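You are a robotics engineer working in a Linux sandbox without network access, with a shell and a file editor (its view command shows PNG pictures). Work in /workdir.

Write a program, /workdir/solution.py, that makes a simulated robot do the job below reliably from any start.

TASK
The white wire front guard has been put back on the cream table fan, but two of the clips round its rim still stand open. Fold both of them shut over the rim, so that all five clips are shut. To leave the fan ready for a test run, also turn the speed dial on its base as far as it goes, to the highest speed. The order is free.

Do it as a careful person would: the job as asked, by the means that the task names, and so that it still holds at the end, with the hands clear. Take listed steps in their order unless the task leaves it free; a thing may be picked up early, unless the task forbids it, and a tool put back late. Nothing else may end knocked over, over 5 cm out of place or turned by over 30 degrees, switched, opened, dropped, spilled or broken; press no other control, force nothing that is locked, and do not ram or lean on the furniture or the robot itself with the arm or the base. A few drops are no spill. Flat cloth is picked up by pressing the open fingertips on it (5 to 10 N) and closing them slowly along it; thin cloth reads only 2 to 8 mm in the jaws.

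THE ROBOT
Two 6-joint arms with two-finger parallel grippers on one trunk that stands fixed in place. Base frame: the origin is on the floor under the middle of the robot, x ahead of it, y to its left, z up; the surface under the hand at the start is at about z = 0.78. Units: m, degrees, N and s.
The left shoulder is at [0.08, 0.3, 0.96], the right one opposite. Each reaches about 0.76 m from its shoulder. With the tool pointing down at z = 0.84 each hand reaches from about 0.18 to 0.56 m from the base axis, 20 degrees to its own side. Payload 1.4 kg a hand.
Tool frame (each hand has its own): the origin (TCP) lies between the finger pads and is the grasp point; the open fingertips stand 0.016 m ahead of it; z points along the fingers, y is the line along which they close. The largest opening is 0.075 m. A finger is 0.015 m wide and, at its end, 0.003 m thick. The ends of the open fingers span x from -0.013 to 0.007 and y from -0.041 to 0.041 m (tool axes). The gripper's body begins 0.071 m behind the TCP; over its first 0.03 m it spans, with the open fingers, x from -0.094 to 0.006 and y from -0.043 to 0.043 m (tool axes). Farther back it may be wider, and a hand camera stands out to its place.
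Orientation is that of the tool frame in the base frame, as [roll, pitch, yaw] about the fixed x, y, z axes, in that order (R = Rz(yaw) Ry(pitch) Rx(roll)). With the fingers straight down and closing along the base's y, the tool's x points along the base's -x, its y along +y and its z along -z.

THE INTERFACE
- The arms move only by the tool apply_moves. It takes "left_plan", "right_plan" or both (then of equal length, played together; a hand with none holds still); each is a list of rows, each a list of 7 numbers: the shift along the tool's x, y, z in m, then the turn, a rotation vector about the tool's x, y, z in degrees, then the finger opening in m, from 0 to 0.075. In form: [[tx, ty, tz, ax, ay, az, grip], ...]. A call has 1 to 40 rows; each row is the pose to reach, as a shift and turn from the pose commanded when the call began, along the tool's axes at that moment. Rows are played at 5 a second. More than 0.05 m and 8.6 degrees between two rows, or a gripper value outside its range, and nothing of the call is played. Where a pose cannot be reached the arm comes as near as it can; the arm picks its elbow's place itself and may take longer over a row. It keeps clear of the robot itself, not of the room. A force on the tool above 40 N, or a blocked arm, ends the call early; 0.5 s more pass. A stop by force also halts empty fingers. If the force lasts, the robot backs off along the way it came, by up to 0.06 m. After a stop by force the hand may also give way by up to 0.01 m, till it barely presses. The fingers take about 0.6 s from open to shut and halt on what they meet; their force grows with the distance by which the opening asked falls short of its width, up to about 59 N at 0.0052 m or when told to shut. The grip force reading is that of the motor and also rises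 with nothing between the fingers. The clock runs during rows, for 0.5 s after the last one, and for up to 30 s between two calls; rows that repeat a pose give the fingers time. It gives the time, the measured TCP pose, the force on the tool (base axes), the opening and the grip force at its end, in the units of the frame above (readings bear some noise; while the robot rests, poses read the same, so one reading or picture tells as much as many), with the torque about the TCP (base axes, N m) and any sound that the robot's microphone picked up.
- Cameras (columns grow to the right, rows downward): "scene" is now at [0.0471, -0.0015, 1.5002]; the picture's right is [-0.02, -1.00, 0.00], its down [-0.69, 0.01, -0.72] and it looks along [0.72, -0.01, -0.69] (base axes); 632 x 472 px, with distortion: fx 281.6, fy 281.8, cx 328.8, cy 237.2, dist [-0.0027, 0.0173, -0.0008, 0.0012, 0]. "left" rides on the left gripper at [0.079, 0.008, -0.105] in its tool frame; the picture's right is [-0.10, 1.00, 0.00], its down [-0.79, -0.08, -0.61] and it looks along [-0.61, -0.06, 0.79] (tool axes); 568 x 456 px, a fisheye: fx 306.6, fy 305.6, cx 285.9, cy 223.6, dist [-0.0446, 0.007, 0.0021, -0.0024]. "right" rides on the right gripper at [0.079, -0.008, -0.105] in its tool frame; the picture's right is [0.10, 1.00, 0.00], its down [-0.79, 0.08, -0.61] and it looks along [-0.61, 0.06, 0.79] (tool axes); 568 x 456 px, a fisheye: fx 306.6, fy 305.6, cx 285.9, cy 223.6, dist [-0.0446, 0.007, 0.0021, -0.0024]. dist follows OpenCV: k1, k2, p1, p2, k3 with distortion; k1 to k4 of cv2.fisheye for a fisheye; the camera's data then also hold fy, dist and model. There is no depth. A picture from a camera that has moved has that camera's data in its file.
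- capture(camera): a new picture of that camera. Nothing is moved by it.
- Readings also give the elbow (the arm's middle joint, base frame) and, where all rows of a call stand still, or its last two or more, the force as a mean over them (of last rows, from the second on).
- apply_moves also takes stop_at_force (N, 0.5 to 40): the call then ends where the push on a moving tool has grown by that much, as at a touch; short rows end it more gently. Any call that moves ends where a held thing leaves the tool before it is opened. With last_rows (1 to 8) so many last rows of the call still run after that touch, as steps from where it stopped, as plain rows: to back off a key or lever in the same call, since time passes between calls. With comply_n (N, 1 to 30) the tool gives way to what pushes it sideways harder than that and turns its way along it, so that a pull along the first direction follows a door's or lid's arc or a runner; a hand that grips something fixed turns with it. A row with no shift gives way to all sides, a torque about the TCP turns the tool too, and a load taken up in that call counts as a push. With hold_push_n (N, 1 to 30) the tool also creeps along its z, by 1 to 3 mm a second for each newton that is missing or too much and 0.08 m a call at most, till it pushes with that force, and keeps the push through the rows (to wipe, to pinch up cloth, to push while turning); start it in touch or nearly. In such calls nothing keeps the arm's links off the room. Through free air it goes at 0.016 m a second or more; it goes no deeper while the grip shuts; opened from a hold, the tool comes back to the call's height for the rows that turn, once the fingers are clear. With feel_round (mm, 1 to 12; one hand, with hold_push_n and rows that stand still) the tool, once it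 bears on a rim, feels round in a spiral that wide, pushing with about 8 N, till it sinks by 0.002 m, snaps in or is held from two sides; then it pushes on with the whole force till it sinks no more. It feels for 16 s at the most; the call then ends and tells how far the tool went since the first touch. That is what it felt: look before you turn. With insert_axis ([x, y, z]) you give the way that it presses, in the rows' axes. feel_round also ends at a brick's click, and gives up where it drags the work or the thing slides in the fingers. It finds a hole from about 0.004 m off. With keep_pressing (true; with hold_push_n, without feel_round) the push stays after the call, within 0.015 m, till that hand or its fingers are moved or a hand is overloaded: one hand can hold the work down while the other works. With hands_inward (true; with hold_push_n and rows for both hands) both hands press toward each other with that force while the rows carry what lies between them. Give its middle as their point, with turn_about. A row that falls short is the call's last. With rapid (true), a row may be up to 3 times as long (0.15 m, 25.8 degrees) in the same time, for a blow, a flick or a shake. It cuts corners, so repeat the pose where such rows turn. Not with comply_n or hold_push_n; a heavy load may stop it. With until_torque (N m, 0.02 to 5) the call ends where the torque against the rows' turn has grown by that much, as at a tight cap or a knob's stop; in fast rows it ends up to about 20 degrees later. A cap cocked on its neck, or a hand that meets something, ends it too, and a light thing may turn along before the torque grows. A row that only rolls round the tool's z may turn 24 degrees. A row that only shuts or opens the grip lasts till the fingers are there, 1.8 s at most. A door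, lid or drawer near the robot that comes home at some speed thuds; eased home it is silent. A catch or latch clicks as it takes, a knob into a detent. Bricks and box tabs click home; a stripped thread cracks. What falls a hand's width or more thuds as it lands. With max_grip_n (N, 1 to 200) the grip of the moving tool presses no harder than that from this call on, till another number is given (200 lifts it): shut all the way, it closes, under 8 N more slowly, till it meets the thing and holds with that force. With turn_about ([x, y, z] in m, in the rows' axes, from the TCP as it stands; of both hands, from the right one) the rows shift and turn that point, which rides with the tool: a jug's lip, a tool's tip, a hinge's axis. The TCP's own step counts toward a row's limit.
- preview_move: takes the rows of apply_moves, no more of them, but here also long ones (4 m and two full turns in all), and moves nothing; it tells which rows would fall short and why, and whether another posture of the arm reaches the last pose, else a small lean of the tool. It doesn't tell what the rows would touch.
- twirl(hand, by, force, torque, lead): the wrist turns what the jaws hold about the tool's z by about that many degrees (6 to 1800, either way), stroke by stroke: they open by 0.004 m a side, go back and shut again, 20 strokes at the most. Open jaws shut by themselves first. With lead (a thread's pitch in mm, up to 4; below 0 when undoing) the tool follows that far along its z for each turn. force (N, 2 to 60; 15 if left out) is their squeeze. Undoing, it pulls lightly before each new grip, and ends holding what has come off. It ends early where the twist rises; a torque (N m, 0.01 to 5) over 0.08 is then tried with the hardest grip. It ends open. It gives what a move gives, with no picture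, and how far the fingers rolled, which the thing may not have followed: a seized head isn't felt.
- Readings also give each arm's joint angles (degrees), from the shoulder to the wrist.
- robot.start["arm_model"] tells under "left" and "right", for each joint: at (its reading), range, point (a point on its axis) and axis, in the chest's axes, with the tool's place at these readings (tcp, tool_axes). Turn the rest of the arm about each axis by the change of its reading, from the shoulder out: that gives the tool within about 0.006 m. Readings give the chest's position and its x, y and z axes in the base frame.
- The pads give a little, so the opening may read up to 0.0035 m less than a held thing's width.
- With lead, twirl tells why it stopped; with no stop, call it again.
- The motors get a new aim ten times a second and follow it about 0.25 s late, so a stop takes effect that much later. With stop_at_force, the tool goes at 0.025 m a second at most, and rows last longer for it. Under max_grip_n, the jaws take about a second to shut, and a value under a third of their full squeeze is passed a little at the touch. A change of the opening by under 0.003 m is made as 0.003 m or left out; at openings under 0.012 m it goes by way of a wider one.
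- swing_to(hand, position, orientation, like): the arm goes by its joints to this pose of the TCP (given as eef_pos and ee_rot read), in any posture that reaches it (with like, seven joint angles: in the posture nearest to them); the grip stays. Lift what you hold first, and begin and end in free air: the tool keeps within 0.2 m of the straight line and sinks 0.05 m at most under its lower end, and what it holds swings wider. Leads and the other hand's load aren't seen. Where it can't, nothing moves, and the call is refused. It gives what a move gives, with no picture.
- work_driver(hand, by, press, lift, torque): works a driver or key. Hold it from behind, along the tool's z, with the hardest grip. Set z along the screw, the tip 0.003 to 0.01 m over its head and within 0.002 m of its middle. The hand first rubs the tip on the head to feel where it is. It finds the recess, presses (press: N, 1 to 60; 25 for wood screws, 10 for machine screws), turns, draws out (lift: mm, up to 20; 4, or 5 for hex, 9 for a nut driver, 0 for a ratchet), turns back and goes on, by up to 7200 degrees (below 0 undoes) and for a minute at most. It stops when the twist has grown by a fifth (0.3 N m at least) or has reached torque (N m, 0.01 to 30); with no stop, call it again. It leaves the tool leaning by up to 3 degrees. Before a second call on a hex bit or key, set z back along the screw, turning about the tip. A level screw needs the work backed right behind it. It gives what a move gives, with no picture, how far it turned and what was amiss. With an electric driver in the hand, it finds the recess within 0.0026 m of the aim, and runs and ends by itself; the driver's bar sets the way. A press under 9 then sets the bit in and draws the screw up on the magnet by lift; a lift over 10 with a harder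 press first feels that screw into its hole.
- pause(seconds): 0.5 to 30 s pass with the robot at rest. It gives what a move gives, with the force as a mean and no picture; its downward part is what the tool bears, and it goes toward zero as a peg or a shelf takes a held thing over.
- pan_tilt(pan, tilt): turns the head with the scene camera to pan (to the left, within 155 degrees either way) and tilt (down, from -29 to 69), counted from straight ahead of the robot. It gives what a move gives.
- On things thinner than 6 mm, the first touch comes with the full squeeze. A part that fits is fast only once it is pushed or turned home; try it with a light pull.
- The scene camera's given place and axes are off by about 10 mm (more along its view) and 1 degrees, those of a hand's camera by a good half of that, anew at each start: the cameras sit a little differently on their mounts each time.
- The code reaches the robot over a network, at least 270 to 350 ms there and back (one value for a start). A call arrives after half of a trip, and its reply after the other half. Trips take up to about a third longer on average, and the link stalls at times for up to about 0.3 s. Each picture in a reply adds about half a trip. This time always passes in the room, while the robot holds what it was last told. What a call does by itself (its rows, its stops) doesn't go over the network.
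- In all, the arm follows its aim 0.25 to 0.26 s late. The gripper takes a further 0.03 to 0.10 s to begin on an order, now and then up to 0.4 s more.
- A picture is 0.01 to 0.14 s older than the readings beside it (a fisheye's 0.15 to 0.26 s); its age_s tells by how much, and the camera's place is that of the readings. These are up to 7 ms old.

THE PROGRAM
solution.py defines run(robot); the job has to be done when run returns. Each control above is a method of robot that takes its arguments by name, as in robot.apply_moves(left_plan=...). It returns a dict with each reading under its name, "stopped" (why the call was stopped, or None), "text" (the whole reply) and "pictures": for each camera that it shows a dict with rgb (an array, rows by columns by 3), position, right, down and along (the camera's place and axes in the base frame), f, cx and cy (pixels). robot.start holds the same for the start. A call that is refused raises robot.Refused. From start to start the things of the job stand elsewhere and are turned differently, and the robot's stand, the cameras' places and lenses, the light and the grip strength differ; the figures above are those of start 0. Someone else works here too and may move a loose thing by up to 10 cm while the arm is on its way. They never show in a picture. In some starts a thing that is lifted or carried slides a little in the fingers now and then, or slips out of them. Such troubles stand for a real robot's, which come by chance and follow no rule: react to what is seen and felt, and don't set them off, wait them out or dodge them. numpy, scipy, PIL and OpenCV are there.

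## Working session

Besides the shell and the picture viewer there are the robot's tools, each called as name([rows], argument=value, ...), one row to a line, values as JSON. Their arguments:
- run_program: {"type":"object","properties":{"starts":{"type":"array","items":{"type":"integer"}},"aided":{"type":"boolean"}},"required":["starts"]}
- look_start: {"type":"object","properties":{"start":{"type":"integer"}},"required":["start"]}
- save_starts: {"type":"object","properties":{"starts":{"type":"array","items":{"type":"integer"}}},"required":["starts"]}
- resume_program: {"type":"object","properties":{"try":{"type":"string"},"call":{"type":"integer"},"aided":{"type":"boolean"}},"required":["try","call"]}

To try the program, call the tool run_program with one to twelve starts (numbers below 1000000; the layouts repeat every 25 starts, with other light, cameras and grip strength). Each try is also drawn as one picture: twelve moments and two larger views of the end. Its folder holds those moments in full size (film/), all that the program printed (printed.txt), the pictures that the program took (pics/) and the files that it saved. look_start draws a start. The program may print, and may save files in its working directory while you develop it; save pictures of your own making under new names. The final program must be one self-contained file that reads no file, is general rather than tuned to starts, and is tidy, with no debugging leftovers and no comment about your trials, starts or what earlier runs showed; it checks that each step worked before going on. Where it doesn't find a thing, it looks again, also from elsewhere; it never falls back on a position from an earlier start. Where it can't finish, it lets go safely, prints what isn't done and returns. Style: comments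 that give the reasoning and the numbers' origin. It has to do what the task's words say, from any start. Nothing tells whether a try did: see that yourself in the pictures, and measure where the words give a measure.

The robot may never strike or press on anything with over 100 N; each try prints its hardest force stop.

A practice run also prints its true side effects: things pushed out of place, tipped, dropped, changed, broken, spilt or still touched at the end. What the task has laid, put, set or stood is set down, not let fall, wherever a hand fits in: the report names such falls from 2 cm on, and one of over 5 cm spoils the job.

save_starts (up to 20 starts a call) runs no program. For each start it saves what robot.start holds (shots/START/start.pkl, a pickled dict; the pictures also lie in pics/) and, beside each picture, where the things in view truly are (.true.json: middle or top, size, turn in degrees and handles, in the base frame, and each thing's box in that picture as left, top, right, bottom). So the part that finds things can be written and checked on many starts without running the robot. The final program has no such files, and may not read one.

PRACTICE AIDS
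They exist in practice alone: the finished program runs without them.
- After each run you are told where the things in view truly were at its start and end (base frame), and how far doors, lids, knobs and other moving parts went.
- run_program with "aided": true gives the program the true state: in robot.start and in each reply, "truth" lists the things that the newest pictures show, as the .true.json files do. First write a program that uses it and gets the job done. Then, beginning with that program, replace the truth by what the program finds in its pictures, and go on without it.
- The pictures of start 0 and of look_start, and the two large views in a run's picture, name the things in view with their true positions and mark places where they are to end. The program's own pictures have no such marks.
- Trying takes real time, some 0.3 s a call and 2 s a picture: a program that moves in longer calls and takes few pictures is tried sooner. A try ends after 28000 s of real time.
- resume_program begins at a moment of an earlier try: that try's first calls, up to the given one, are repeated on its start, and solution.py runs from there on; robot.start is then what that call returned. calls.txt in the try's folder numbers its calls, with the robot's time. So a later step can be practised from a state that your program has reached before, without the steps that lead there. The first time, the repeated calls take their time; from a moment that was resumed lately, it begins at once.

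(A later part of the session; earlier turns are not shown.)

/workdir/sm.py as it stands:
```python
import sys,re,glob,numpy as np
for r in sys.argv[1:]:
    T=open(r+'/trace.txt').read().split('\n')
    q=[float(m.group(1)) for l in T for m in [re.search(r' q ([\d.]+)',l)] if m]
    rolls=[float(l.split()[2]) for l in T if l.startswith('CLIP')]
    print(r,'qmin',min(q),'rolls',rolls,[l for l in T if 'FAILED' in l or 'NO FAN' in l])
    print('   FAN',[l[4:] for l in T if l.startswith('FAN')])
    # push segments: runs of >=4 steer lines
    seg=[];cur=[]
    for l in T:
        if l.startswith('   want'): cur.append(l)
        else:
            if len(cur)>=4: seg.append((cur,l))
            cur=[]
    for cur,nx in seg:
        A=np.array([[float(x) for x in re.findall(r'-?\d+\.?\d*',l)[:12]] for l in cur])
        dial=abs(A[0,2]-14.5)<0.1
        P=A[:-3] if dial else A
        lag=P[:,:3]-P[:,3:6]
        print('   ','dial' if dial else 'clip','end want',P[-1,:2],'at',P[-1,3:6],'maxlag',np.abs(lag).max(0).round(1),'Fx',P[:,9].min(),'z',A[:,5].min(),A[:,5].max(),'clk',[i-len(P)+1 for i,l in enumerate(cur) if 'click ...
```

run_program(starts=[9,11,12,13,14,0])

```text
start 9: the program ran to its end; ended at 252 s after 158 calls; force stops 0; side effects: none; picture: runs/016_start9/film.png
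truly, at the start (base frame, m): second table fan guard clip middle [0.586, 0.169, 1.125], turned to 100.0 degrees (shut 0.0, open 100.0); fifth table fan guard clip middle [0.586, -0.169, 1.125], turned to 100.0 degrees (shut 0.0, open 100.0); table fan speed dial middle [0.665, 0.0, 0.825], turned to 0.0 degrees (shut 0.0, open 120.0); second pedestal fan guard clip middle [0.617, 0.357, 0.84], turned to 100.0 degrees (shut 0.0, open 100.0); soap paste tin middle [0.609, -0.32, 0.79], turned 0.0 degrees; fourth table fan guard clip middle [0.599, -0.104, 0.927], turned to 0.0 degrees (shut 0.0, open 100.0); third table fan guard clip middle [0.599, 0.104, 0.927], turned to 0.0 degrees (shut 0.0, open 100.0); spares drawer middle [0.544, 0.037, 0.647], slid to 0.0 (shut 0.0, open 0.36); table fan front guard middle [0.561, 0.0, 1.07], turned -90.0 degrees; table fan rotor nut middle [0.581, 0.0, 1.07], turned -90.0 degrees; table fan guard screw middle [0.666, 0.056, 1.07], turned -90.0 degrees; table fan rotor middle [0.621, -0.015, 1.059], turned -90.0 degrees; table fan guard screw middle [0.666, 0.0, 1.014], turned -90.0 degrees; third pedestal fan guard clip middle [0.657, 0.637, 0.84], turned to 100.0 degrees (shut 0.0, open 100.0); table fan rear guard middle [0.631, 0.0, 1.07], turned -90.0 degrees
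truly, at the end (base frame, m): second table fan guard clip middle [0.6, 0.169, 1.124], turned to -0.0 degrees (shut 0.0, open 100.0); fifth table fan guard clip middle [0.598, -0.167, 1.124], turned to -0.0 degrees (shut 0.0, open 100.0); table fan speed dial middle [0.665, 0.0, 0.825], turned to 120.0 degrees (shut 0.0, open 120.0); fourth table fan guard clip middle [0.598, -0.103, 0.927], turned to 0.0 degrees (shut 0.0, open 100.0); third table fan guard clip middle [0.6, 0.105, 0.927], turned to 0.0 degrees (shut 0.0, open 100.0); second pedestal fan guard clip middle [0.617, 0.357, 0.84], turned to 100.0 degrees (shut 0.0, open 100.0); soap paste tin middle [0.609, -0.32, 0.79], turned 0.0 degrees; table fan front guard middle [0.561, 0.001, 1.07], turned -90.0 degrees; table fan rotor nut middle [0.581, 0.001, 1.07], turned -90.0 degrees; table fan rotor middle [0.621, -0.014, 1.059], turned -90.0 degrees; table fan guard screw middle [0.666, 0.057, 1.07], turned -90.0 degrees; table fan rear guard middle [0.631, 0.001, 1.07], turned -90.0 degrees; table fan guard screw middle [0.666, 0.001, 1.014], turned -90.0 degrees; spares drawer middle [0.544, 0.037, 0.647], slid to 0.0 (shut 0.0, open 0.36); table fan guard screw middle [0.666, 0.001, 1.126], turned -90.0 degrees
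truly, parts that move: second table fan guard clip turns from 0 (shut) to 100 (open) degrees: 100 at the start, -0 to 100 on the way, -0 at the end; fifth table fan guard clip turns from 0 (shut) to 100 (open) degrees: 100 at the start, 0 to 100 on the way, -0 at the end; table fan speed dial turns from 0 (shut) to 120 (open) degrees: 0 at the start, 0 to 120 on the way, 120 at the end; second pedestal fan guard clip turns from 0 (shut) to 100 (open) degrees: 100 at the start, 100 to 100 on the way, 100 at the end; fourth table fan guard clip turns from 0 (shut) to 100 (open) degrees: 0 at the start, 0 to 0 on the way, 0 at the end; third table fan guard clip turns from 0 (shut) to 100 (open) degrees: 0 at the start, 0 to 0 on the way, 0 at the end; spares drawer slides from 0 (shut) to 360 (open) mm: 0 at the start, 0 to 0 on the way, 0 at the end; third pedestal fan guard clip turns from 0 (shut) to 100 (open) degrees: 100 at the start, 100 to 100 on the way, 100 at the end
0 41 40 103 122 oooossoooossBoth clips are shut and the dial is at its stop.

start 11: the program ran to its end; ended at 240 s after 156 calls; force stops 0; side effects: none; picture: runs/016_start11/film.png
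truly, at the start (base frame, m): second table fan guard clip middle [0.636, 0.219, 1.125], turned to 100.0 degrees (shut 0.0, open 100.0); fifth table fan guard clip middle [0.636, -0.119, 1.125], turned to 100.0 degrees (shut 0.0, open 100.0); table fan speed dial middle [0.715, 0.05, 0.825], turned to 0.0 degrees (shut 0.0, open 120.0); third table fan guard clip middle [0.649, 0.154, 0.927], turned to 0.0 degrees (shut 0.0, open 100.0); second pedestal fan guard clip middle [0.667, 0.407, 0.84], turned to 100.0 degrees (shut 0.0, open 100.0); fourth table fan guard clip middle [0.649, -0.054, 0.927], turned to 0.0 degrees (shut 0.0, open 100.0); table fan front guard middle [0.611, 0.05, 1.07], turned -90.0 degrees; spares drawer middle [0.594, 0.087, 0.647], slid to 0.0 (shut 0.0, open 0.36); table fan rotor nut middle [0.631, 0.05, 1.07], turned -90.0 degrees; soap paste tin middle [0.793, -0.27, 0.79], turned 0.0 degrees; table fan guard screw middle [0.716, 0.106, 1.07], turned -90.0 degrees; table fan rotor middle [0.671, 0.035, 1.059], turned -90.0 degrees; table fan guard screw middle [0.716, 0.05, 1.014], turned -90.0 degrees; table fan rear guard middle [0.681, 0.05, 1.07], turned -90.0 degrees
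truly, at the end (base frame, m): second table fan guard clip middle [0.649, 0.218, 1.124], turned to 0.1 degrees (shut 0.0, open 100.0); fifth table fan guard clip middle [0.649, -0.118, 1.124], turned to 0.0 degrees (shut 0.0, open 100.0); table fan speed dial middle [0.715, 0.05, 0.825], turned to 119.9 degrees (shut 0.0, open 120.0); third table fan guard clip middle [0.649, 0.154, 0.927], turned to 0.0 degrees (shut 0.0, open 100.0); table fan front guard middle [0.611, 0.05, 1.07], turned -90.0 degrees; fourth table fan guard clip middle [0.649, -0.054, 0.927], turned to 0.0 degrees (shut 0.0, open 100.0); second pedestal fan guard clip middle [0.667, 0.407, 0.84], turned to 100.0 degrees (shut 0.0, open 100.0); table fan rotor nut middle [0.631, 0.05, 1.07], turned -90.0 degrees; table fan rotor middle [0.671, 0.034, 1.059], turned -90.0 degrees; table fan rear guard middle [0.681, 0.05, 1.07], turned -90.0 degrees; table fan guard screw middle [0.716, 0.05, 1.014], turned -90.0 degrees; spares drawer middle [0.594, 0.087, 0.647], slid to 0.0 (shut 0.0, open 0.36)
truly, parts that move: second table fan guard clip turns from 0 (shut) to 100 (open) degrees: 100 at the start, -0 to 100 on the way, 0.1 at the end; fifth table fan guard clip turns from 0 (shut) to 100 (open) degrees: 100 at the start, 0 to 100 on the way, 0 at the end; table fan speed dial turns from 0 (shut) to 120 (open) degrees: 0 at the start, 0 to 120 on the way, 119.9 at the end; third table fan guard clip turns from 0 (shut) to 100 (open) degrees: 0 at the start, 0 to 0 on the way, 0 at the end; second pedestal fan guard clip turns from 0 (shut) to 100 (open) degrees: 100 at the start, 100 to 100 on the way, 100 at the end; fourth table fan guard clip turns from 0 (shut) to 100 (open) degrees: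 0 at the start, 0 to 0 on the way, 0 at the end; spares drawer slides from 0 (shut) to 360 (open) mm: 0 at the start, 0 to 0 on the way, 0 at the end; table fan motor turns from 0 (shut) to 42 (open) degrees: 0 at the start, 0 to 0.1 on the way, 0.1 at the end
-2 27 27 101 123 oooossoooossBoth clips are shut and the dial is at its stop.

start 12: the program ran to its end; ended at 237 s after 157 calls; force stops 0; side effects: none; picture: runs/016_start12/film.png
truly, at the start (base frame, m): second table fan guard clip middle [0.636, 0.169, 1.125], turned to 100.0 degrees (shut 0.0, open 100.0); fifth table fan guard clip middle [0.636, -0.169, 1.125], turned to 100.0 degrees (shut 0.0, open 100.0); table fan speed dial middle [0.715, 0.0, 0.825], turned to 0.0 degrees (shut 0.0, open 120.0); second pedestal fan guard clip middle [0.667, 0.357, 0.84], turned to 100.0 degrees (shut 0.0, open 100.0); fourth table fan guard clip middle [0.649, -0.104, 0.927], turned to 0.0 degrees (shut 0.0, open 100.0); third table fan guard clip middle [0.649, 0.104, 0.927], turned to 0.0 degrees (shut 0.0, open 100.0); table fan front guard middle [0.611, 0.0, 1.07], turned -90.0 degrees; spares drawer middle [0.594, 0.037, 0.647], slid to 0.0 (shut 0.0, open 0.36); table fan rotor nut middle [0.631, 0.0, 1.07], turned -90.0 degrees; table fan guard screw middle [0.716, 0.056, 1.07], turned -90.0 degrees; table fan rotor middle [0.671, -0.015, 1.059], turned -90.0 degrees
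truly, at the end (base frame, m): second table fan guard clip middle [0.649, 0.168, 1.125], turned to 0.4 degrees (shut 0.0, open 100.0); fifth table fan guard clip middle [0.649, -0.168, 1.124], turned to -0.0 degrees (shut 0.0, open 100.0); table fan speed dial middle [0.715, 0.0, 0.825], turned to 120.0 degrees (shut 0.0, open 120.0); fourth table fan guard clip middle [0.649, -0.104, 0.927], turned to 0.0 degrees (shut 0.0, open 100.0); third table fan guard clip middle [0.649, 0.104, 0.927], turned to 0.0 degrees (shut 0.0, open 100.0); second pedestal fan guard clip middle [0.667, 0.357, 0.84], turned to 100.0 degrees (shut 0.0, open 100.0); table fan front guard middle [0.611, 0.0, 1.07], turned -90.0 degrees; table fan rotor nut middle [0.631, 0.0, 1.07], turned -90.0 degrees; table fan rotor middle [0.671, -0.015, 1.059], turned -90.0 degrees; table fan guard screw middle [0.716, 0.056, 1.07], turned -90.0 degrees
truly, parts that move: second table fan guard clip turns from 0 (shut) to 100 (open) degrees: 100 at the start, 0.4 to 100 on the way, 0.4 at the end; fifth table fan guard clip turns from 0 (shut) to 100 (open) degrees: 100 at the start, -0 to 100 on the way, -0 at the end; table fan speed dial turns from 0 (shut) to 120 (open) degrees: 0 at the start, 0 to 120 on the way, 120 at the end; second pedestal fan guard clip turns from 0 (shut) to 100 (open) degrees: 100 at the start, 100 to 100 on the way, 100 at the end; fourth table fan guard clip turns from 0 (shut) to 100 (open) degrees: 0 at the start, 0 to 0 on the way, 0 at the end; third table fan guard clip turns from 0 (shut) to 100 (open) degrees: 0 at the start, 0 to 0 on the way, 0 at the end; spares drawer slides from 0 (shut) to 360 (open) mm: 0 at the start, 0 to 0 on the way, 0 at the end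; table fan motor turns from 0 (shut) to 42 (open) degrees: 0 at the start, 0 to 0 on the way, 0 at the end
-4 36 39 105 121 oooossoooossBoth clips are shut and the dial is at its stop.

start 13: the program ran to its end; ended at 240 s after 151 calls; force stops 0; side effects: none; picture: runs/016_start13/film.png
truly, at the start (base frame, m): second table fan guard clip middle [0.586, 0.169, 1.125], turned to 100.0 degrees (shut 0.0, open 100.0); fifth table fan guard clip middle [0.586, -0.169, 1.125], turned to 100.0 degrees (shut 0.0, open 100.0); table fan speed dial middle [0.665, 0.0, 0.825], turned to 0.0 degrees (shut 0.0, open 120.0); soap paste tin middle [0.474, -0.32, 0.79], turned 0.0 degrees; second pedestal fan guard clip middle [0.617, 0.357, 0.84], turned to 100.0 degrees (shut 0.0, open 100.0); third table fan guard clip middle [0.599, 0.104, 0.927], turned to 0.0 degrees (shut 0.0, open 100.0); fourth table fan guard clip middle [0.599, -0.104, 0.927], turned to 0.0 degrees (shut 0.0, open 100.0); table fan front guard middle [0.561, 0.0, 1.07], turned -90.0 degrees; spares drawer middle [0.544, 0.037, 0.647], slid to 0.0 (shut 0.0, open 0.36); table fan rotor nut middle [0.581, 0.0, 1.07], turned -90.0 degrees; table fan rotor middle [0.621, -0.015, 1.059], turned -90.0 degrees; table fan guard screw middle [0.666, 0.0, 1.014], turned -90.0 degrees; third pedestal fan guard clip middle [0.657, 0.637, 0.84], turned to 100.0 degrees (shut 0.0, open 100.0); table fan rear guard middle [0.631, 0.0, 1.07], turned -90.0 degrees
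truly, at the end (base frame, m): second table fan guard clip middle [0.599, 0.168, 1.124], turned to -0.0 degrees (shut 0.0, open 100.0); fifth table fan guard clip middle [0.598, -0.168, 1.124], turned to -0.0 degrees (shut 0.0, open 100.0); table fan speed dial middle [0.665, 0.0, 0.825], turned to 120.0 degrees (shut 0.0, open 120.0); soap paste tin middle [0.474, -0.32, 0.79], turned 0.0 degrees; third table fan guard clip middle [0.599, 0.104, 0.927], turned to 0.0 degrees (shut 0.0, open 100.0); fourth table fan guard clip middle [0.599, -0.103, 0.927], turned to 0.0 degrees (shut 0.0, open 100.0); second pedestal fan guard clip middle [0.617, 0.357, 0.84], turned to 100.0 degrees (shut 0.0, open 100.0); table fan front guard middle [0.561, 0.0, 1.07], turned -90.0 degrees; table fan rotor nut middle [0.581, 0.0, 1.07], turned -90.0 degrees; table fan rotor middle [0.621, -0.015, 1.059], turned -90.0 degrees; table fan rear guard middle [0.631, 0.0, 1.07], turned -90.0 degrees; table fan guard screw middle [0.666, 0.0, 1.014], turned -90.0 degrees; spares drawer middle [0.544, 0.037, 0.647], slid to 0.0 (shut 0.0, open 0.36)
truly, parts that move: second table fan guard clip turns from 0 (shut) to 100 (open) degrees: 100 at the start, -0 to 100 on the way, -0 at the end; fifth table fan guard clip turns from 0 (shut) to 100 (open) degrees: 100 at the start, 0 to 100 on the way, -0 at the end; table fan speed dial turns from 0 (shut) to 120 (open) degrees: 0 at the start, 0 to 120 on the way, 120 at the end; second pedestal fan guard clip turns from 0 (shut) to 100 (open) degrees: 100 at the start, 100 to 100 on the way, 100 at the end; third table fan guard clip turns from 0 (shut) to 100 (open) degrees: 0 at the start, 0 to 0 on the way, 0 at the end; fourth table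 fan guard clip turns from 0 (shut) to 100 (open) degrees: 0 at the start, 0 to 0 on the way, 0 at the end; spares drawer slides from 0 (shut) to 360 (open) mm: 0 at the start, 0 to 0 on the way, 0 at the end; third pedestal fan guard clip turns from 0 (shut) to 100 (open) degrees: 100 at the start, 100 to 100 on the way, 100 at the end
-6 26 29 100 119 oooossoooossBoth clips are shut and the dial is at its stop.

start 14: the program ran to its end; ended at 257 s after 160 calls; force stops 0; side effects: none; picture: runs/016_start14/film.png
truly, at the start (base frame, m): second table fan guard clip middle [0.636, 0.219, 1.125], turned to 100.0 degrees (shut 0.0, open 100.0); fifth table fan guard clip middle [0.636, -0.119, 1.125], turned to 100.0 degrees (shut 0.0, open 100.0); table fan speed dial middle [0.715, 0.05, 0.825], turned to 0.0 degrees (shut 0.0, open 120.0); second pedestal fan guard clip middle [0.667, 0.407, 0.84], turned to 100.0 degrees (shut 0.0, open 100.0); third table fan guard clip middle [0.649, 0.154, 0.927], turned to 0.0 degrees (shut 0.0, open 100.0); fourth table fan guard clip middle [0.649, -0.054, 0.927], turned to 0.0 degrees (shut 0.0, open 100.0); table fan front guard middle [0.611, 0.05, 1.07], turned -90.0 degrees; spares drawer middle [0.594, 0.087, 0.647], slid to 0.0 (shut 0.0, open 0.36); table fan rotor nut middle [0.631, 0.05, 1.07], turned -90.0 degrees; table fan guard screw middle [0.716, 0.106, 1.07], turned -90.0 degrees; table fan rotor middle [0.671, 0.035, 1.059], turned -90.0 degrees; table fan guard screw middle [0.716, 0.05, 1.014], turned -90.0 degrees; table fan rear guard middle [0.681, 0.05, 1.07], turned -90.0 degrees
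truly, at the end (base frame, m): second table fan guard clip middle [0.649, 0.218, 1.124], turned to -0.0 degrees (shut 0.0, open 100.0); table fan speed dial middle [0.715, 0.05, 0.825], turned to 120.0 degrees (shut 0.0, open 120.0); third table fan guard clip middle [0.649, 0.154, 0.927], turned to 0.0 degrees (shut 0.0, open 100.0); table fan front guard middle [0.611, 0.05, 1.07], turned -90.0 degrees; fourth table fan guard clip middle [0.649, -0.054, 0.927], turned to 0.0 degrees (shut 0.0, open 100.0); second pedestal fan guard clip middle [0.667, 0.407, 0.84], turned to 100.0 degrees (shut 0.0, open 100.0); table fan rotor nut middle [0.631, 0.05, 1.07], turned -90.0 degrees; table fan rotor middle [0.671, 0.034, 1.059], turned -90.0 degrees; table fan guard screw middle [0.716, 0.106, 1.07], turned -90.0 degrees; table fan rear guard middle [0.681, 0.05, 1.07], turned -90.0 degrees; spares drawer middle [0.594, 0.087, 0.647], slid to 0.0 (shut 0.0, open 0.36); table fan guard screw middle [0.716, 0.05, 1.014], turned -90.0 degrees
truly, parts that move: second table fan guard clip turns from 0 (shut) to 100 (open) degrees: 100 at the start, -0 to 100 on the way, -0 at the end; fifth table fan guard clip turns from 0 (shut) to 100 (open) degrees: 100 at the start, 0 to 100 on the way, -0 at the end; table fan speed dial turns from 0 (shut) to 120 (open) degrees: 0 at the start, 0 to 120 on the way, 120 at the end; second pedestal fan guard clip turns from 0 (shut) to 100 (open) degrees: 100 at the start, 100 to 100 on the way, 100 at the end; third table fan guard clip turns from 0 (shut) to 100 (open) degrees: 0 at the start, 0 to 0 on the way, 0 at the end; fourth table fan guard clip turns from 0 (shut) to 100 (open) degrees: 0 at the start, 0 to 0 on the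 way, 0 at the end; spares drawer slides from 0 (shut) to 360 (open) mm: 0 at the start, 0 to 0 on the way, 0 at the end; table fan motor turns from 0 (shut) to 42 (open) degrees: 0 at the start, 0 to 0.2 on the way, 0 at the end
-1 44 40 81 122 oooossoooossBoth clips are shut and the dial is at its stop.

start 0: the program ran to its end; ended at 254 s after 160 calls; force stops 0; side effects: none; picture: runs/016_start0/film.png
truly, at the start (base frame, m): second table fan guard clip middle [0.536, 0.169, 1.125], turned to 100.0 degrees (shut 0.0, open 100.0); fifth table fan guard clip middle [0.536, -0.169, 1.125], turned to 100.0 degrees (shut 0.0, open 100.0); table fan speed dial middle [0.615, 0.0, 0.825], turned to 0.0 degrees (shut 0.0, open 120.0); second pedestal fan guard clip middle [0.567, 0.357, 0.84], turned to 100.0 degrees (shut 0.0, open 100.0); third table fan guard clip middle [0.549, 0.104, 0.927], turned to 0.0 degrees (shut 0.0, open 100.0); fourth table fan guard clip middle [0.549, -0.104, 0.927], turned to 0.0 degrees (shut 0.0, open 100.0); soap paste tin middle [0.665, -0.32, 0.79], turned 0.0 degrees; table fan front guard middle [0.511, 0.0, 1.07], turned -90.0 degrees; spares drawer middle [0.494, 0.037, 0.647], slid to 0.0 (shut 0.0, open 0.36); table fan rotor nut middle [0.531, 0.0, 1.07], turned -90.0 degrees; table fan guard screw middle [0.616, 0.0, 1.014], turned -90.0 degrees; table fan rotor middle [0.571, -0.015, 1.059], turned -90.0 degrees; third pedestal fan guard clip middle [0.607, 0.637, 0.84], turned to 100.0 degrees (shut 0.0, open 100.0); table fan rear guard middle [0.581, 0.0, 1.07], turned -90.0 degrees; pedestal fan rotor middle [0.773, 0.495, 0.812], turned -174.0 degrees; pedestal fan front guard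 middle [0.78, 0.47, 0.815], turned 10.0 degrees
truly, at the end (base frame, m): second table fan guard clip middle [0.548, 0.168, 1.124], turned to -0.0 degrees (shut 0.0, open 100.0); fifth table fan guard clip middle [0.549, -0.168, 1.124], turned to 0.0 degrees (shut 0.0, open 100.0); table fan speed dial middle [0.615, 0.0, 0.825], turned to 120.0 degrees (shut 0.0, open 120.0); fourth table fan guard clip middle [0.549, -0.104, 0.927], turned to 0.0 degrees (shut 0.0, open 100.0); third table fan guard clip middle [0.549, 0.103, 0.927], turned to 0.0 degrees (shut 0.0, open 100.0); second pedestal fan guard clip middle [0.567, 0.357, 0.84], turned to 100.0 degrees (shut 0.0, open 100.0); table fan front guard middle [0.511, 0.0, 1.07], turned -90.0 degrees; table fan rotor nut middle [0.531, 0.0, 1.07], turned -90.0 degrees; table fan rotor middle [0.572, -0.016, 1.059], turned -90.0 degrees; soap paste tin middle [0.665, -0.32, 0.79], turned 0.0 degrees; table fan rear guard middle [0.581, 0.0, 1.07], turned -90.0 degrees; table fan guard screw middle [0.616, 0.0, 1.014], turned -90.0 degrees; spares drawer middle [0.494, 0.037, 0.647], slid to 0.0 (shut 0.0, open 0.36); table fan guard screw middle [0.616, 0.0, 1.126], turned -90.0 degrees; first table fan guard clip middle [0.549, 0.0, 1.247], turned to -0.0 degrees (shut 0.0, open 100.0); table fan motor middle [0.683, 0.0, 1.063], turned to 0.1 degrees (shut 0.0, open 42.0)
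truly, parts that move: second table fan guard clip turns from 0 (shut) to 100 (open) degrees: 100 at the start, -0 to 100 on the way, -0 at the end; fifth table fan guard clip turns from 0 (shut) to 100 (open) degrees: 100 at the start, 0 to 100 on the way, 0 at the end; table fan speed dial turns from 0 (shut) to 120 (open) degrees: 0 at the start, 0 to 120 on the way, 120 at the end; second pedestal fan guard clip turns from 0 (shut) to 100 (open) degrees: 100 at the start, 100 to 100 on the way, 100 at the end; third table fan guard clip turns from 0 (shut) to 100 (open) degrees: 0 at the start, 0 to 0 on the way, 0 at the end; fourth table fan guard clip turns from 0 (shut) to 100 (open) degrees: 0 at the start, 0 to 0 on the way, 0 at the end; spares drawer slides from 0 (shut) to 360 (open) mm: 0 at the start, 0 to 0 on the way, 0 at the end; third pedestal fan guard clip turns from 0 (shut) to 100 (open) degrees: 100 at the start, 100 to 100 on the way, 100 at the end
-2 39 36 99 123 oooossoooossBoth clips are shut and the dial is at its stop.
```

```bash
cd /workdir && python sm.py runs/016_* 2>&1 | tail -60; wc main.py
```

```text
runs/016_start0 qmin 0.16 rolls [1.2, -0.4, 1.0, 0.6, 0.2, 0.0, 0.6, 0.0, -0.8, 1.6, -0.2, -0.2] []
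   FAN ['[ 552.  -11. 1070.] 0.0', '[ 552.  -11. 1070.] 0.0', '[ 552.  -11. 1070.] 0.0', '[ 555.  -11. 1070.] 0.0']
    dial end want [ 9.5 18.5] at [ 7.5 17.9 14.4] maxlag [3.9 1.  0.8] Fx -10.2 z 12.5 16.9 clk [1]  
    dial end want [-10.7  47. ] at [-10.1  44.5  12.1] maxlag [ 2.2 47.2  2.4] Fx -6.3 z 12.1 20.6 clk [0]  
    dial end want [-3.  17.5] at [-4.  15.5 14.9] maxlag [1.2 2.  1.4] Fx -5.8 z 12.6 17.4 clk [-1]  
    clip end want [14.  3.] at [10.9  5.9  0.8] maxlag [3.1 2.9 1.3] Fx -7.7 z -1.3 1.0 clk [0]  
    clip end want [12.  6.] at [7.9 9.1 0.7] maxlag [4.1 3.1 3.4] Fx -8.8 z -0.7 3.4 clk [0]  
runs/016_start11 qmin 0.17 rolls [0.2, 0.0, 0.2, 0.4, 0.4, 0.0, -0.2, 1.0, 0.6, 0.2, -0.6, 0.0] []
   FAN ['[ 646.   58. 1070.] 0.0', '[ 643.   58. 1070.] 0.0', '[ 646.   58. 1070.] 0.0', '[ 646.   58. 1070.] 0.0']
    dial end want [ 7.  18.5] at [ 6.7 18.8 14.5] maxlag [1.4 0.5 1.5] Fx -8.3 z 11.1 16.0 clk []  
    dial end want [-11.3  32. ] at [-11.2  24.9  14.5] maxlag [ 1.5 32.6  0.6] Fx -11.7 z 11.9 14.7 clk [-7, 0]  
    dial end want [-5.5 16.9] at [-4.6 15.6 14.9] maxlag [1.  1.4 0.9] Fx -7.4 z 12.5 15.4 clk [0]  
    clip end want [12.  6.] at [10.1  6.7  0.9] maxlag [1.9 2.6 1.9] Fx -6.8 z 0.8 1.9 clk [0]  
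    clip end want [16.  0.] at [20.2  7.7 -0.5] maxlag [4.2 7.7 2.6] Fx -7.9 z -1.5 2.6 clk [0]  
runs/016_start12 qmin 0.14 rolls [-0.6, -0.4, 0.8, -0.8, -0.6, 0.8, -0.6, 0.4, -0.6, 1.0, -0.4, 0.6] []
   FAN ['[ 651.  -14. 1070.] -2.5', '[ 651.  -14. 1070.] -2.5', '[ 651.  -14. 1070.] -2.5', '[ 651.  -14. 1070.] -2.5']
    dial end want [ 9.5 18.5] at [ 8.2 20.2 13.2] maxlag [1.3 1.7 1.3] Fx -12.3 z 10.1 15.0 clk [1]  
    dial end want [-9.6 47. ] at [-10.3  45.3  14.3] maxlag [ 2.7 46.8  0.5] Fx -10.8 z 11.8 15.3 clk [0]  
    dial end want [-5.5 16.9] at [-4.8 16.6 14.2] maxlag [0.7 0.6 1.2] Fx -10.4 z 12.6 15.7 clk [0]  
    clip end want [12.  6.] at [10.4  8.5 -0.9] maxlag [1.6 2.6 2.5] Fx -7.0 z -1.0 2.5 clk [0]  
    clip end want [9. 9.] at [ 7.  11.4  0.2] maxlag [2.  2.4 1.6] Fx -7.3 z 0.1 1.6 clk [0]  
runs/016_start13 qmin 0.14 rolls [1.6, 0.2, -0.6, 0.2, -0.4, 0.0, -0.8, 1.4, 0.0, 0.8, -1.0, 0.2] []
   FAN ['[ 592.    2. 1070.] 0.0', '[ 592.    2. 1070.] 0.0', '[ 592.    2. 1070.] 0.0', '[ 592.    2. 1070.] 0.0']
    dial end want [ 7.  18.5] at [ 7.1 18.5 14.7] maxlag [0.8 0.7 1.8] Fx -8.9 z 12.7 15.6 clk []  
    dial end want [-8.5 21.9] at [-11.5  11.2  10.8] maxlag [ 4.2 24.8  3.7] Fx -5.4 z 9.2 15.5 clk [-6, 0]  
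    dial end want [-5.5 16.9] at [-4.7 14.6 15.3] maxlag [0.8 2.3 1.4] Fx -5.2 z 12.5 15.9 clk [0]  
    clip end want [9. 9.] at [8.9 9.1 0.5] maxlag [0.8 0.4 2.4] Fx -5.5 z -0.0 2.4 clk [0]  
    clip end want [12.  6.] at [8.2 9.4 1.1] maxlag [3.8 3.4 4.2] Fx -9.3 z -1.6 4.2 clk [0]  
runs/016_start14 qmin 0.14 rolls [-0.4, -0.2, -0.6, -0.4, -1.6, 1.4, -1.0, -0.2, -0.2, 2.2, -0.8, -0.6] []
   FAN ['[ 665.   45. 1070.] 0.0', '[ 665.   45. 1070.] 0.0', '[ 668.   45. 1070.] 0.0', '[ 668.   45. 1070.] 0.0']
    dial end want [ 9.5 18.5] at [ 8.2 18.7 14.2] maxlag [1.6 1.2 0.9] Fx -14.9 z 12.6 15.3 clk [1]  
    dial end want [-9.1 42. ] at [-13.4  23.6  10.4] maxlag [ 4.4 37.1  4.1] Fx -7.2 z 10.4 16.2 clk [0]  
    dial end want [-3.  17.5] at [-3.8 15.8 13.9] maxlag [1.2 1.7 1.3] Fx -11.6 z 13.3 15.8 clk [-1]  
    clip end want [14.  3.] at [11.1  6.   0.5] maxlag [2.9 3.  2.8] Fx -9.5 z -0.0 2.8 clk [0]  
    clip end want [14.  3.] at [ 8.1  8.4 -0.3] maxlag [5.9 5.4 2.6] Fx -9.2 z -0.7 2.6 clk [0]  
runs/016_start9 qmin 0.14 rolls [1.6, -0.8, 0.4, 1.4, -0.2, 0.2, -0.8, -0.6, 0.6, 0.4, 0.0, -0.4] []
   FAN ['[ 600.    2. 1070.] 0.0', '[ 600.    2. 1070.] 0.0', '[ 600.    2. 1070.] 0.0', '[ 600.    2. 1070.] 0.0']
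    dial end want [ 9.5 18.5] at [ 8.7 20.5 15. ] maxlag [2.6 2.  0.5] Fx -11.1 z 12.1 16.1 clk [0]  
    dial end want [-8.1 46.9] at [-8.6 46.5 14. ] maxlag [ 4.7 48.3  0.5] Fx -8.0 z 12.0 15.0 clk [0]  
    dial end want [-3.  17.5] at [-3.9 15.8 14.9] maxlag [0.9 1.7 0.9] Fx -7.3 z 13.4 15.4 clk [-1]  
    clip end want [9. 9.] at [9.  9.1 1. ] maxlag [1.2 0.6 1.3] Fx -7.1 z 0.4 1.3 clk [0]  
    clip end want [12.  6.] at [8.9 9.8 1.2] maxlag [3.1 3.8 1.7] Fx -9.5 z 0.4 1.7 clk [0]  
  726  4580 34518 main.py
```

```bash
cd /workdir && sed -n 1,420p main.py
```

```text
"""Turn the table fan's dial to its top speed and fold its two open guard clips shut.

The head camera finds the fan roughly. From then on each hand measures its own
place against the fan, by matching the fan's outline to the edges in its camera's
picture. All the work is done with shut fingertips: the guard hangs too low
over the dial for the gripper to grasp it.

Fan frame: origin in the middle of the guard's rim, x backward along the rotor's
axis, y to the robot's left, z up. Lengths are in m and angles in degrees.
The fan's and the fingers' dimensions were measured from camera pictures.
"""
import cv2
import numpy as np
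from scipy.spatial.transform import Rotation

MM = 0.001
X, Y, Z = np.eye(3)

HUB_HEIGHT = 0.78 + 0.29        # the table's top, and the rotor's axis over it
RIM_RADIUS = 0.172
CLIP_ELEVATION = 18             # of the two side clips: five lie 72 degrees apart, one on top
DIAL = np.array([0.073, 0, -0.25])    # the dial's axis, on top of the base
DIAL_OFF, DIAL_RANGE = 60, 120  # the pointer's heading when off, and its way clockwise to the stop

OPEN, SHUT = 0.075, 0.0
NIB = np.array([-2.5, 0, 16]) * MM    # middle of the shut fingertips' end, tool frame
PUSHES = 4      # at most so many in one visit of a hand to the fan
ROUNDS = 3      # of visits, each with a new search for the fan


class Trouble(Exception):
    """A step can't go on as it was planned."""


# ---------------------------------------------------------------- geometry

def unit(v):
    return v / np.linalg.norm(v, axis=-1, keepdims=True)


def turn(axis, angle):
    return Rotation.from_rotvec(axis * angle, degrees=True).as_matrix()


def turn_between(start, end):
    """The rotation vector from one orientation to another, in the first one's axes."""
    return Rotation.from_matrix(start.T @ end).as_rotvec(degrees=True)


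def toward(heading):
    return turn(Z, heading) @ X


def tool_axes(heading, pitch, roll):
    """Fingers along heading and pitch (down); the camera below at roll 0, left at 90."""
    return turn(Z, heading) @ turn(Y, 90 + pitch) @ turn(Z, roll)


def clip_outward(sign):
    """From the hub toward the side clip on the left (sign 1) or right (-1)."""
    return turn(X, sign * CLIP_ELEVATION) @ Y * sign


def camera_pose(picture):
    u, _, vt = np.linalg.svd(np.column_stack([picture[k] for k in ("right", "down", "along")]))
    return np.array(picture["position"], float), u @ vt


def project(picture, pose, points):
    """The pixels of points seen from a camera pose, by OpenCV's two lens models."""
    x, y, z = np.moveaxis((points - pose[0]) @ pose[1], -1, 0)
    k = picture["dist"]
    if picture["model"] == "fisheye":
        r = np.hypot(x, y) + 1e-12
        t = np.arctan2(r, z)
        scale = t * np.polyval([k[3], k[2], k[1], k[0], 1], t * t) / r
        u, v = x * scale, y * scale
    else:
        x, y = x / np.maximum(z, MM), y / np.maximum(z, MM)
        r2 = x * x + y * y
        scale = np.polyval([k[4], k[1], k[0], 1], r2)
        u = x * scale + 2 * k[2] * x * y + k[3] * (r2 + 2 * x * x)
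        v = y * scale + 2 * k[3] * x * y + k[2] * (r2 + 2 * y * y)
    return np.stack([picture["cx"] + picture["f"] * u, picture["cy"] + picture["fy"] * v], -1)


# ---------------------------------------------------------------- outlines
# An outline is (points, tangents, weights): where edges should show, a point
# every mm, which way they run and how much each counts.

def joined(outlines):
    return [np.concatenate(part) for part in zip(*outlines)]


def line(start, end):
    start, end = np.array(start), np.array(end)
    count = 1 + int(np.linalg.norm(end - start) / MM)
    along = (np.arange(count)[:, None] + 0.5) / count
    return start + (end - start) * along, np.tile(unit(end - start), (count, 1)), np.ones(count)


def circle(centre, radius, first, second, weight=1.0):
    angle = np.arange(0, 2 * np.pi, MM / radius)[:, None]
    outward = np.cos(angle) * first + np.sin(angle) * second
    tangents = np.cos(angle) * second - np.sin(angle) * first
    return centre + radius * outward, tangents, np.full(len(angle), weight)


def near_arc(eye, centre, radius, weight=1.0):
    """The half of a level circle that faces the eye."""
    points, tangents, weights = circle(centre, radius, X, Y, weight)
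    return points, tangents, weights * (((points - centre) * (eye - points)).sum(1) > 0)


def tube(eye, start, end, radius):
    """Both silhouettes of a straight tube."""
    points, tangents, weights = line(start, end)
    across = unit(np.cross(tangents, points - eye)) * radius
    return joined([(points + side, tangents, weights) for side in (across, -across)])


def wire_ring(eye, focal, x, radius, half_width, lean, depth=0.0):
    """Both silhouettes of a ring of the guard; lean is the dome's slope there."""
    points, tangents, _ = circle(x * X, radius, Y, Z)
    sight = unit(points - eye)
    normal = np.sin(np.radians(lean)) * (points - x * X) / radius - np.cos(np.radians(lean)) * X
    # The ribs hide the ring where the dome faces away from the eye.
    weights = 0.5 * np.clip(0.6 - 3 * (normal * sight).sum(1), 0, 1)
    # Blur keeps a thin wire's two edges at least 1.2 pixels from its middle.
    pixel = np.linalg.norm(points - eye, axis=1, keepdims=True) / focal
    across = unit(np.cross(tangents, sight)) * np.maximum(half_width, 1.2 * pixel)
    return joined([(points + side + depth * X * (side[:, :1] > 0), tangents, weights)
                   for side in (across, -across)])


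def behind_guard(eye, points):
    """Whether the line of sight passes through the ellipsoid that the guard fills."""
    size = np.array([0.09, 0.18, 0.18])
    start, way = (eye - 0.015 * X) / size, (points - eye) / size
    nearest = np.clip(-(way @ start) / (way * way).sum(1), 0, 1)
    return np.linalg.norm(start + nearest[:, None] * way, axis=1) < 1


def guard_outline(eye, focal):
    return joined([
        wire_ring(eye, focal, 0.0, RIM_RADIUS, 2.3 * MM, 90, depth=5.6 * MM),   # both rims
        wire_ring(eye, focal, -0.0238, 0.1640, 4.0 * MM, 80),     # broad band
        wire_ring(eye, focal, -0.0319, 0.1596, 1.2 * MM, 60),     # thin ring before it
        wire_ring(eye, focal, -0.0568, 0.1131, 1.2 * MM, 15),     # middle ring
        circle(-0.0649 * X, 0.0438, Y, Z),                        # blue badge
    ])


def stand_outline(eye):
    collar = np.array([[0.1809, 0, -0.0994], [0.1809, 0, -0.0753]])
    parts = [
        # The dial's blue label and its disc count threefold, being next to the work.
        circle(DIAL, 0.0359, X, Y, weight=3),
        near_arc(eye, DIAL + 1.2 * MM * Z, 0.0192, weight=3),
        tube(eye, (0.2123, 0, -0.245), (0.2094, 0, -0.18), 0.0209),     # neck, below its bend
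        tube(eye, (0.2063, 0, -0.16), (0.1883, 0, -0.11), 0.0209),      # and above it
        tube(eye, *collar, 0.0237), *[near_arc(eye, end, 0.0237) for end in collar],
        line((0.0264, -0.085, -0.2796), (0.0264, 0.085, -0.2796)),      # the base's front
    ]
    for side in (1, -1):
        # A side of the base shows its lower edge to an eye beside it, else its upper one.
        y, z = (0.101, -0.2796) if side * eye[1] > 0.1 else (0.0914, -0.2489)
        parts.append(line((0.05, side * y, z), (0.25, side * y, z)))
    points, tangents, weights = joined(parts)
    return points, tangents, weights * ~behind_guard(eye, points)


def fan_outline(eye, focal):
    return joined([guard_outline(eye, focal), stand_outline(eye)])


def clip_outline(sign, shut):
    """A side clip: a bent strip 12 mm wide, whose bends lie (back, out) in mm from the rim."""
    bends = ((0.1, 3.6), (11.1, 5.1), (13.4, 9.7)) if shut else ((-4.8, -3.1), (-4.7, 12.6), (-12.6, 11))
    outward = clip_outward(sign)
    side = np.cross(outward, X) * 5.8 * MM
    middles = [back * MM * X + (RIM_RADIUS + out * MM) * outward for back, out in bends]
    return joined([line(a + s, b + s) for a, b in zip(middles, middles[1:]) for s in (side, -side)]
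                  + [line(a - side, a + side) for a in middles])


def fingers_outline(eye, focal):
    """The open fingers as their own camera sees them, in the tool frame."""
    corners = np.array([[-34.5, 37.7, -20], [-9, 37.7, 16], [4, 37.7, 16],
                        [4, 40.3, 16], [5, 44.6, -12.3], [6, 48.7, -25]]) * MM
    return joined([line(a * [1, side, 1], b * [1, side, 1])
                   for side in (1, -1) for a, b in zip(corners, corners[1:])])


# ---------------------------------------------------------------- pictures

class View:
    """A picture's edges, sorted by their direction, to match outlines against."""

    DIRECTIONS = 16
    LENS_CIRCLE = 295     # pixels; a hand camera's picture is black beyond it
    SHUT_FINGERS = np.array([(270, 175), (298, 175), (372, 290), (372, 335), (440, 335),
                             (440, 460), (135, 460), (135, 315), (185, 315), (190, 280)])

    def __init__(self, picture, hide_fingers=False):
        self.picture = picture
        self.lab = cv2.cvtColor(picture["rgb"].astype(np.float32) / 255, cv2.COLOR_RGB2Lab)
        self.usable = np.zeros(self.lab.shape[:2], np.float32)
        self.usable[2:-2, 2:-2] = 1
        if picture["model"] == "fisheye":
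            row, column = np.indices(self.usable.shape)
            self.usable[np.hypot(column - picture["cx"], row - picture["cy"]) > self.LENS_CIRCLE] = 0
        if hide_fingers:
            cv2.fillPoly(self.usable, [self.SHUT_FINGERS], 0)
        slope = np.array([self._slope(np.pi * k / self.DIRECTIONS) for k in range(self.DIRECTIONS)])
        # Corners and grain answer in the crossing direction too; true edges don't.
        slope = np.maximum(slope - 0.5 * np.roll(slope, self.DIRECTIONS // 2, 0), 0)
        # Saturating at a few Lab units a pixel makes the match independent of the light.
        self._edges = slope / (slope + 3)
        self._blurred = {}

    def _slope(self, angle):
        y, x = np.mgrid[-7:8, -7:8]
        along, across = x * np.cos(angle) + y * np.sin(angle), y * np.cos(angle) - x * np.sin(angle)
        kernel = across * np.exp(-0.5 * ((across / 0.9) ** 2 + (along / 2.5) ** 2))
        kernel = (kernel / (kernel * across).sum()).astype(np.float32)
        return np.linalg.norm(cv2.filter2D(self.lab, -1, kernel), axis=2)

    def edges(self, blur):
        """Edge strength above that of the surroundings, so that clutter scores zero."""
        def smooth(width):
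            share = cv2.GaussianBlur(self.usable, (0, 0), width) + 1e-3
            return np.array([cv2.GaussianBlur(e * self.usable, (0, 0), width) for e in self._edges]) / share

        if blur not in self._blurred:
            self._blurred[blur] = (smooth(blur) - smooth(3 + 2.5 * blur)) * self.usable
        return self._blurred[blur]

    def spread(self, pose, outline, count):
        """So many of an outline's points, spread over the picture by weight, and their directions."""
        points, tangents, weights = outline
        pixels = project(self.picture, pose, points)
        step = project(self.picture, pose, points + 0.1 * MM * tangents) - pixels
        half = np.array(self.usable.shape[::-1]) / 2
        seen = ((points - pose[0]) @ pose[1][:, 2] > 0) & (abs(pixels - half) < half + 20).all(1)
        length = np.cumsum(weights * seen * np.linalg.norm(step, axis=1))
        chosen = np.searchsorted(length, (np.arange(count) + 0.5) / count * length[-1])
        angle = np.arctan2(step[chosen, 1], step[chosen, 0])
        return points[chosen], np.round(angle / np.pi * self.DIRECTIONS).astype(int) % self.DIRECTIONS


def sample(maps, layer, pixels):
    """Bilinear values of maps[layer] at the pixels; the border stands for all beyond it."""
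    _, height, width = maps.shape
    u, v = np.clip(pixels[..., 0], 0, width - 1.01), np.clip(pixels[..., 1], 0, height - 1.01)
    column, row = u.astype(np.int32), v.astype(np.int32)
    u, v, flat = u - column, v - row, maps.ravel()
    at = (layer * height + row) * width + column
    return ((flat[at] * (1 - u) + flat[at + 1] * u) * (1 - v)
            + (flat[at + width] * (1 - u) + flat[at + width + 1] * u) * v)


def align(view, outline, pose, shift, swivel, blurs, guesses):
    """The camera pose that lays an outline on the picture's edges, and the match's quality.

    shift and swivel are the given pose's standard errors. The best of many random
    guesses are improved by random steps, on ever sharper edges. The quality is the
    mean edge strength along the outline: about 0.2 when right, under 0.1 by chance.
    """
    def changed(change):
        return pose[0] + shift * change[:3], turn(change[3:], swivel) @ pose[1]

    picture, rng = view.picture, np.random.default_rng(0)
    points, layer = view.spread(pose, outline(pose[0], picture["f"]), 400)
    pixels = project(picture, pose, points).astype(np.float32)
    # The pixels are taken as linear in the change, which makes a guess cheap to try.
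    slopes = np.array([(project(picture, changed(0.01 * e), points) - pixels) / 0.01 for e in np.eye(6)])
    angle = layer * np.pi / view.DIRECTIONS
    across = slopes[..., 1] * np.cos(angle) - slopes[..., 0] * np.sin(angle)
    sensitivity = across @ across.T / len(points)
    slopes = slopes.reshape(6, -1).astype(np.float32)

    def moved(changes):
        return pixels + (changes.astype(np.float32) @ slopes).reshape(len(changes), -1, 2)

    def score(changes, blur):
        means = [sample(view.edges(blur), layer, moved(part)).mean(1)
                 for part in np.array_split(changes, 1 + len(changes) // 500)]
        # The small penalty holds still what the picture doesn't settle.
        return np.concatenate(means) * np.sqrt(blur) - 0.001 * (changes ** 2).sum(1)

    best = rng.normal(size=(guesses, 6))
    best[0] = 0
    best = best[np.argsort(-score(best, blurs[0]))[:32]]
    for blur in blurs:
        scores, rows = score(best, blur), np.arange(len(best))
        for stride in blur * np.array([0.5, 0.5, 0.35, 0.35, 0.25, 0.15, 0.1]):
            # Steps are scaled to move the outline by about `stride` pixels across itself.
            spread = np.linalg.cholesky(np.linalg.inv(sensitivity / stride ** 2 + np.eye(6) / 0.3 ** 2))
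            steps = best[:, None] + rng.normal(size=(len(best), max(40, 300 // len(best)), 6)) @ spread.T
            tried = score(steps.reshape(-1, 6), blur).reshape(len(best), -1)
            better = tried.max(1) > scores
            best[better] = steps[rows, tried.argmax(1)][better]
            scores = np.maximum(scores, tried.max(1))
        best = best[np.argsort(-scores)[:max(1, len(best) // 2)]]
    final = moved(best[:1])[0]
    visible = sample(view.usable[None], 0, final).sum()
    return changed(best[0]), sample(view.edges(blurs[-1]), layer, final).sum() / max(visible, 100)


def fan_in_scene(picture):
    """The fan's origin and axes in the base frame, or None if it doesn't stand out."""
    view = View(picture)
    eye, eye_axes = camera_pose(picture)

    def scores(origins, yaw, blur):
        axes, middle = turn(Z, yaw), origins.mean(0)
        pose = axes.T @ (eye - middle), axes.T @ eye_axes
        points, layer = view.spread(pose, fan_outline(pose[0], picture["f"]), 400)
        return np.concatenate([
            sample(view.edges(blur), layer, project(picture, (eye, eye_axes), points @ axes.T + part[:, None])).mean(1)
            for part in np.array_split(origins, 1 + len(origins) // 200)])

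    def grid(middle, *offsets):
        return middle + np.stack(np.meshgrid(*offsets), -1).reshape(-1, 3) * MM

    # All of the table that the arms reach, in steps of about 4 pixels. The height is
    # known, but the camera's own errors can make it seem 30 mm off.
    origins = grid(HUB_HEIGHT * Z, range(400, 860, 8), range(-350, 350, 8), range(-36, 37, 12))
    coarse = np.max([scores(origins, yaw, 2) for yaw in (-15, 0, 15)], axis=0)
    origins, yaws = grid(origins[coarse.argmax()], *[range(-15, 16, 3)] * 3), np.arange(-25, 26, 2.5)
    fine = np.array([scores(origins, yaw, 1.2) for yaw in yaws])
    if fine.max() < 0.1:    # the fan gives about 0.15, other things under 0.09
        return None
    yaw, origin = np.unravel_index(fine.argmax(), fine.shape)
    return np.append(origins[origin, :2], HUB_HEIGHT), turn(Z, yaws[yaw])


def find_fan(robot):
    """Look for the fan with the head as it stands, then with it turned other ways."""
    for head in (None, (0, 35), (20, 35), (-20, 35)):
        if head:
            robot.pan_tilt(pan=head[0], tilt=head[1])
            robot.pause(seconds=0.5)
        fan = fan_in_scene(robot.capture(camera="scene")["pictures"]["scene"])
        if fan:
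            return fan
    raise Trouble("the head camera doesn't show the fan")


def dial_angle(view, pose):
    """How far the dial is turned from off, to about 3 degrees."""
    def along_rib(channel, points):
        return sample(np.ascontiguousarray(channel[None]), 0, project(view.picture, pose, DIAL + points * MM)).mean(2)

    angles = np.arange(-15, DIAL_RANGE + 16)
    pointer = np.array([toward(DIAL_OFF - angle) for angle in angles])[:, None, None]
    # The red mark lies on the rib's top, 19 mm up and from 5 to 16 mm out.
    red = cv2.GaussianBlur(view.lab[..., 1], (0, 0), 0.7) - cv2.GaussianBlur(view.lab[..., 1], (0, 0), 3)
    mark = along_rib(red, pointer * np.linspace(5, 16, 12)[:, None] + Z * np.linspace(18, 20, 5)[:, None, None]).max(1)
    if mark.max() < 1:      # the mark gives 2 Lab units or more, bare plastic under 1
        raise Trouble("the dial's red mark doesn't show")
    # Finer than that: the crease at the rib's foot (4 mm from its middle, 7 mm up)
    # stays sharp only when the picture is averaged along the rib's true direction.
    across = np.cross(pointer, Z)
    face = 4 * across * np.sign(across @ (pose[0] - DIAL))[..., None]
    shade = along_rib(view.lab[..., 0], face + pointer * np.arange(-15, 16)[:, None] + Z * np.arange(3, 11, 0.5)[:, None, None])
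    crease = np.linalg.norm(shade[:, 4:] - 2 * shade[:, 2:-2] + shade[:, :-4], axis=1)
    return angles[np.argmax(2 * mark / mark.max() + crease / crease.max())]


def clip_in_view(view, pose, sign):
    """Whether a side clip is shut, and how far round the rim it lies from its expected place."""
    rolls = np.arange(-3, 3.1, 0.2)
    nudges = np.mgrid[-1:2, -1:2].reshape(2, -1, 1).transpose(1, 2, 0)     # a pixel either way
    scores = []
    for shut in (False, True):
        points, layer = view.spread(pose, clip_outline(sign, shut), 100)
        pixels = project(view.picture, pose, np.array([points @ turn(X, roll).T for roll in rolls]))
        scores.append(sample(view.edges(0.7), layer, pixels[:, None] + nudges).mean(2).max(1))
    # A shut clip stands out against the background and leads by 0.1 or more; an open one doesn't lead.
    shut = scores[1].max() > scores[0].max() + 0.05
    return shut, rolls[scores[int(shut)].argmax()]


# ---------------------------------------------------------------- hands

class Hand:
    """One hand, steered by the place of its shut fingertips (the nib) in the fan frame."""

    def __init__(self, robot, side):
        self.robot, self.side = robot, side
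        self.sign = 1 if side == "left" else -1
        self.grip = OPEN
        self.reply = robot.start
        self.aim = self._pose()             # the pose last commanded, base frame
        self.trim = np.zeros(3)             # added to each aim, against the joints' friction
        self.clicks = 0                     # heard while this hand moved
        self.given_mount = self.mount = None                # the camera's pose in the tool frame
        self.fan_axes = self.offset = self.twist = None     # from readings to the fan frame

    def _pose(self):
        axes = Rotation.from_euler("xyz", self.reply[self.side + "_ee_rot"], degrees=True).as_matrix()
        return np.array(self.reply[self.side + "_eef_pos"]), axes

    def _picture(self):
        return self.robot.capture(camera=self.side)["pictures"][self.side]

    def _find_mount(self):
        """Find where the camera truly sits on the gripper, from its view of the open fingers."""
        self.reply = self.robot.pause(seconds=0.5)
        picture = self._picture()
        (eye, eye_axes), (tcp, axes) = camera_pose(picture), self._pose()
        self.given_mount = axes.T @ (eye - tcp), axes.T @ eye_axes
        self.mount, quality = align(View(picture), fingers_outline, self.given_mount,
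                                    5 * MM, 0.35, (3, 2, 1.2, 0.7), 5000)
        return quality > 0.2    # the black fingers give 0.3 or more before any lighter ground

    def get_ready(self):
        found = self._find_mount()
```

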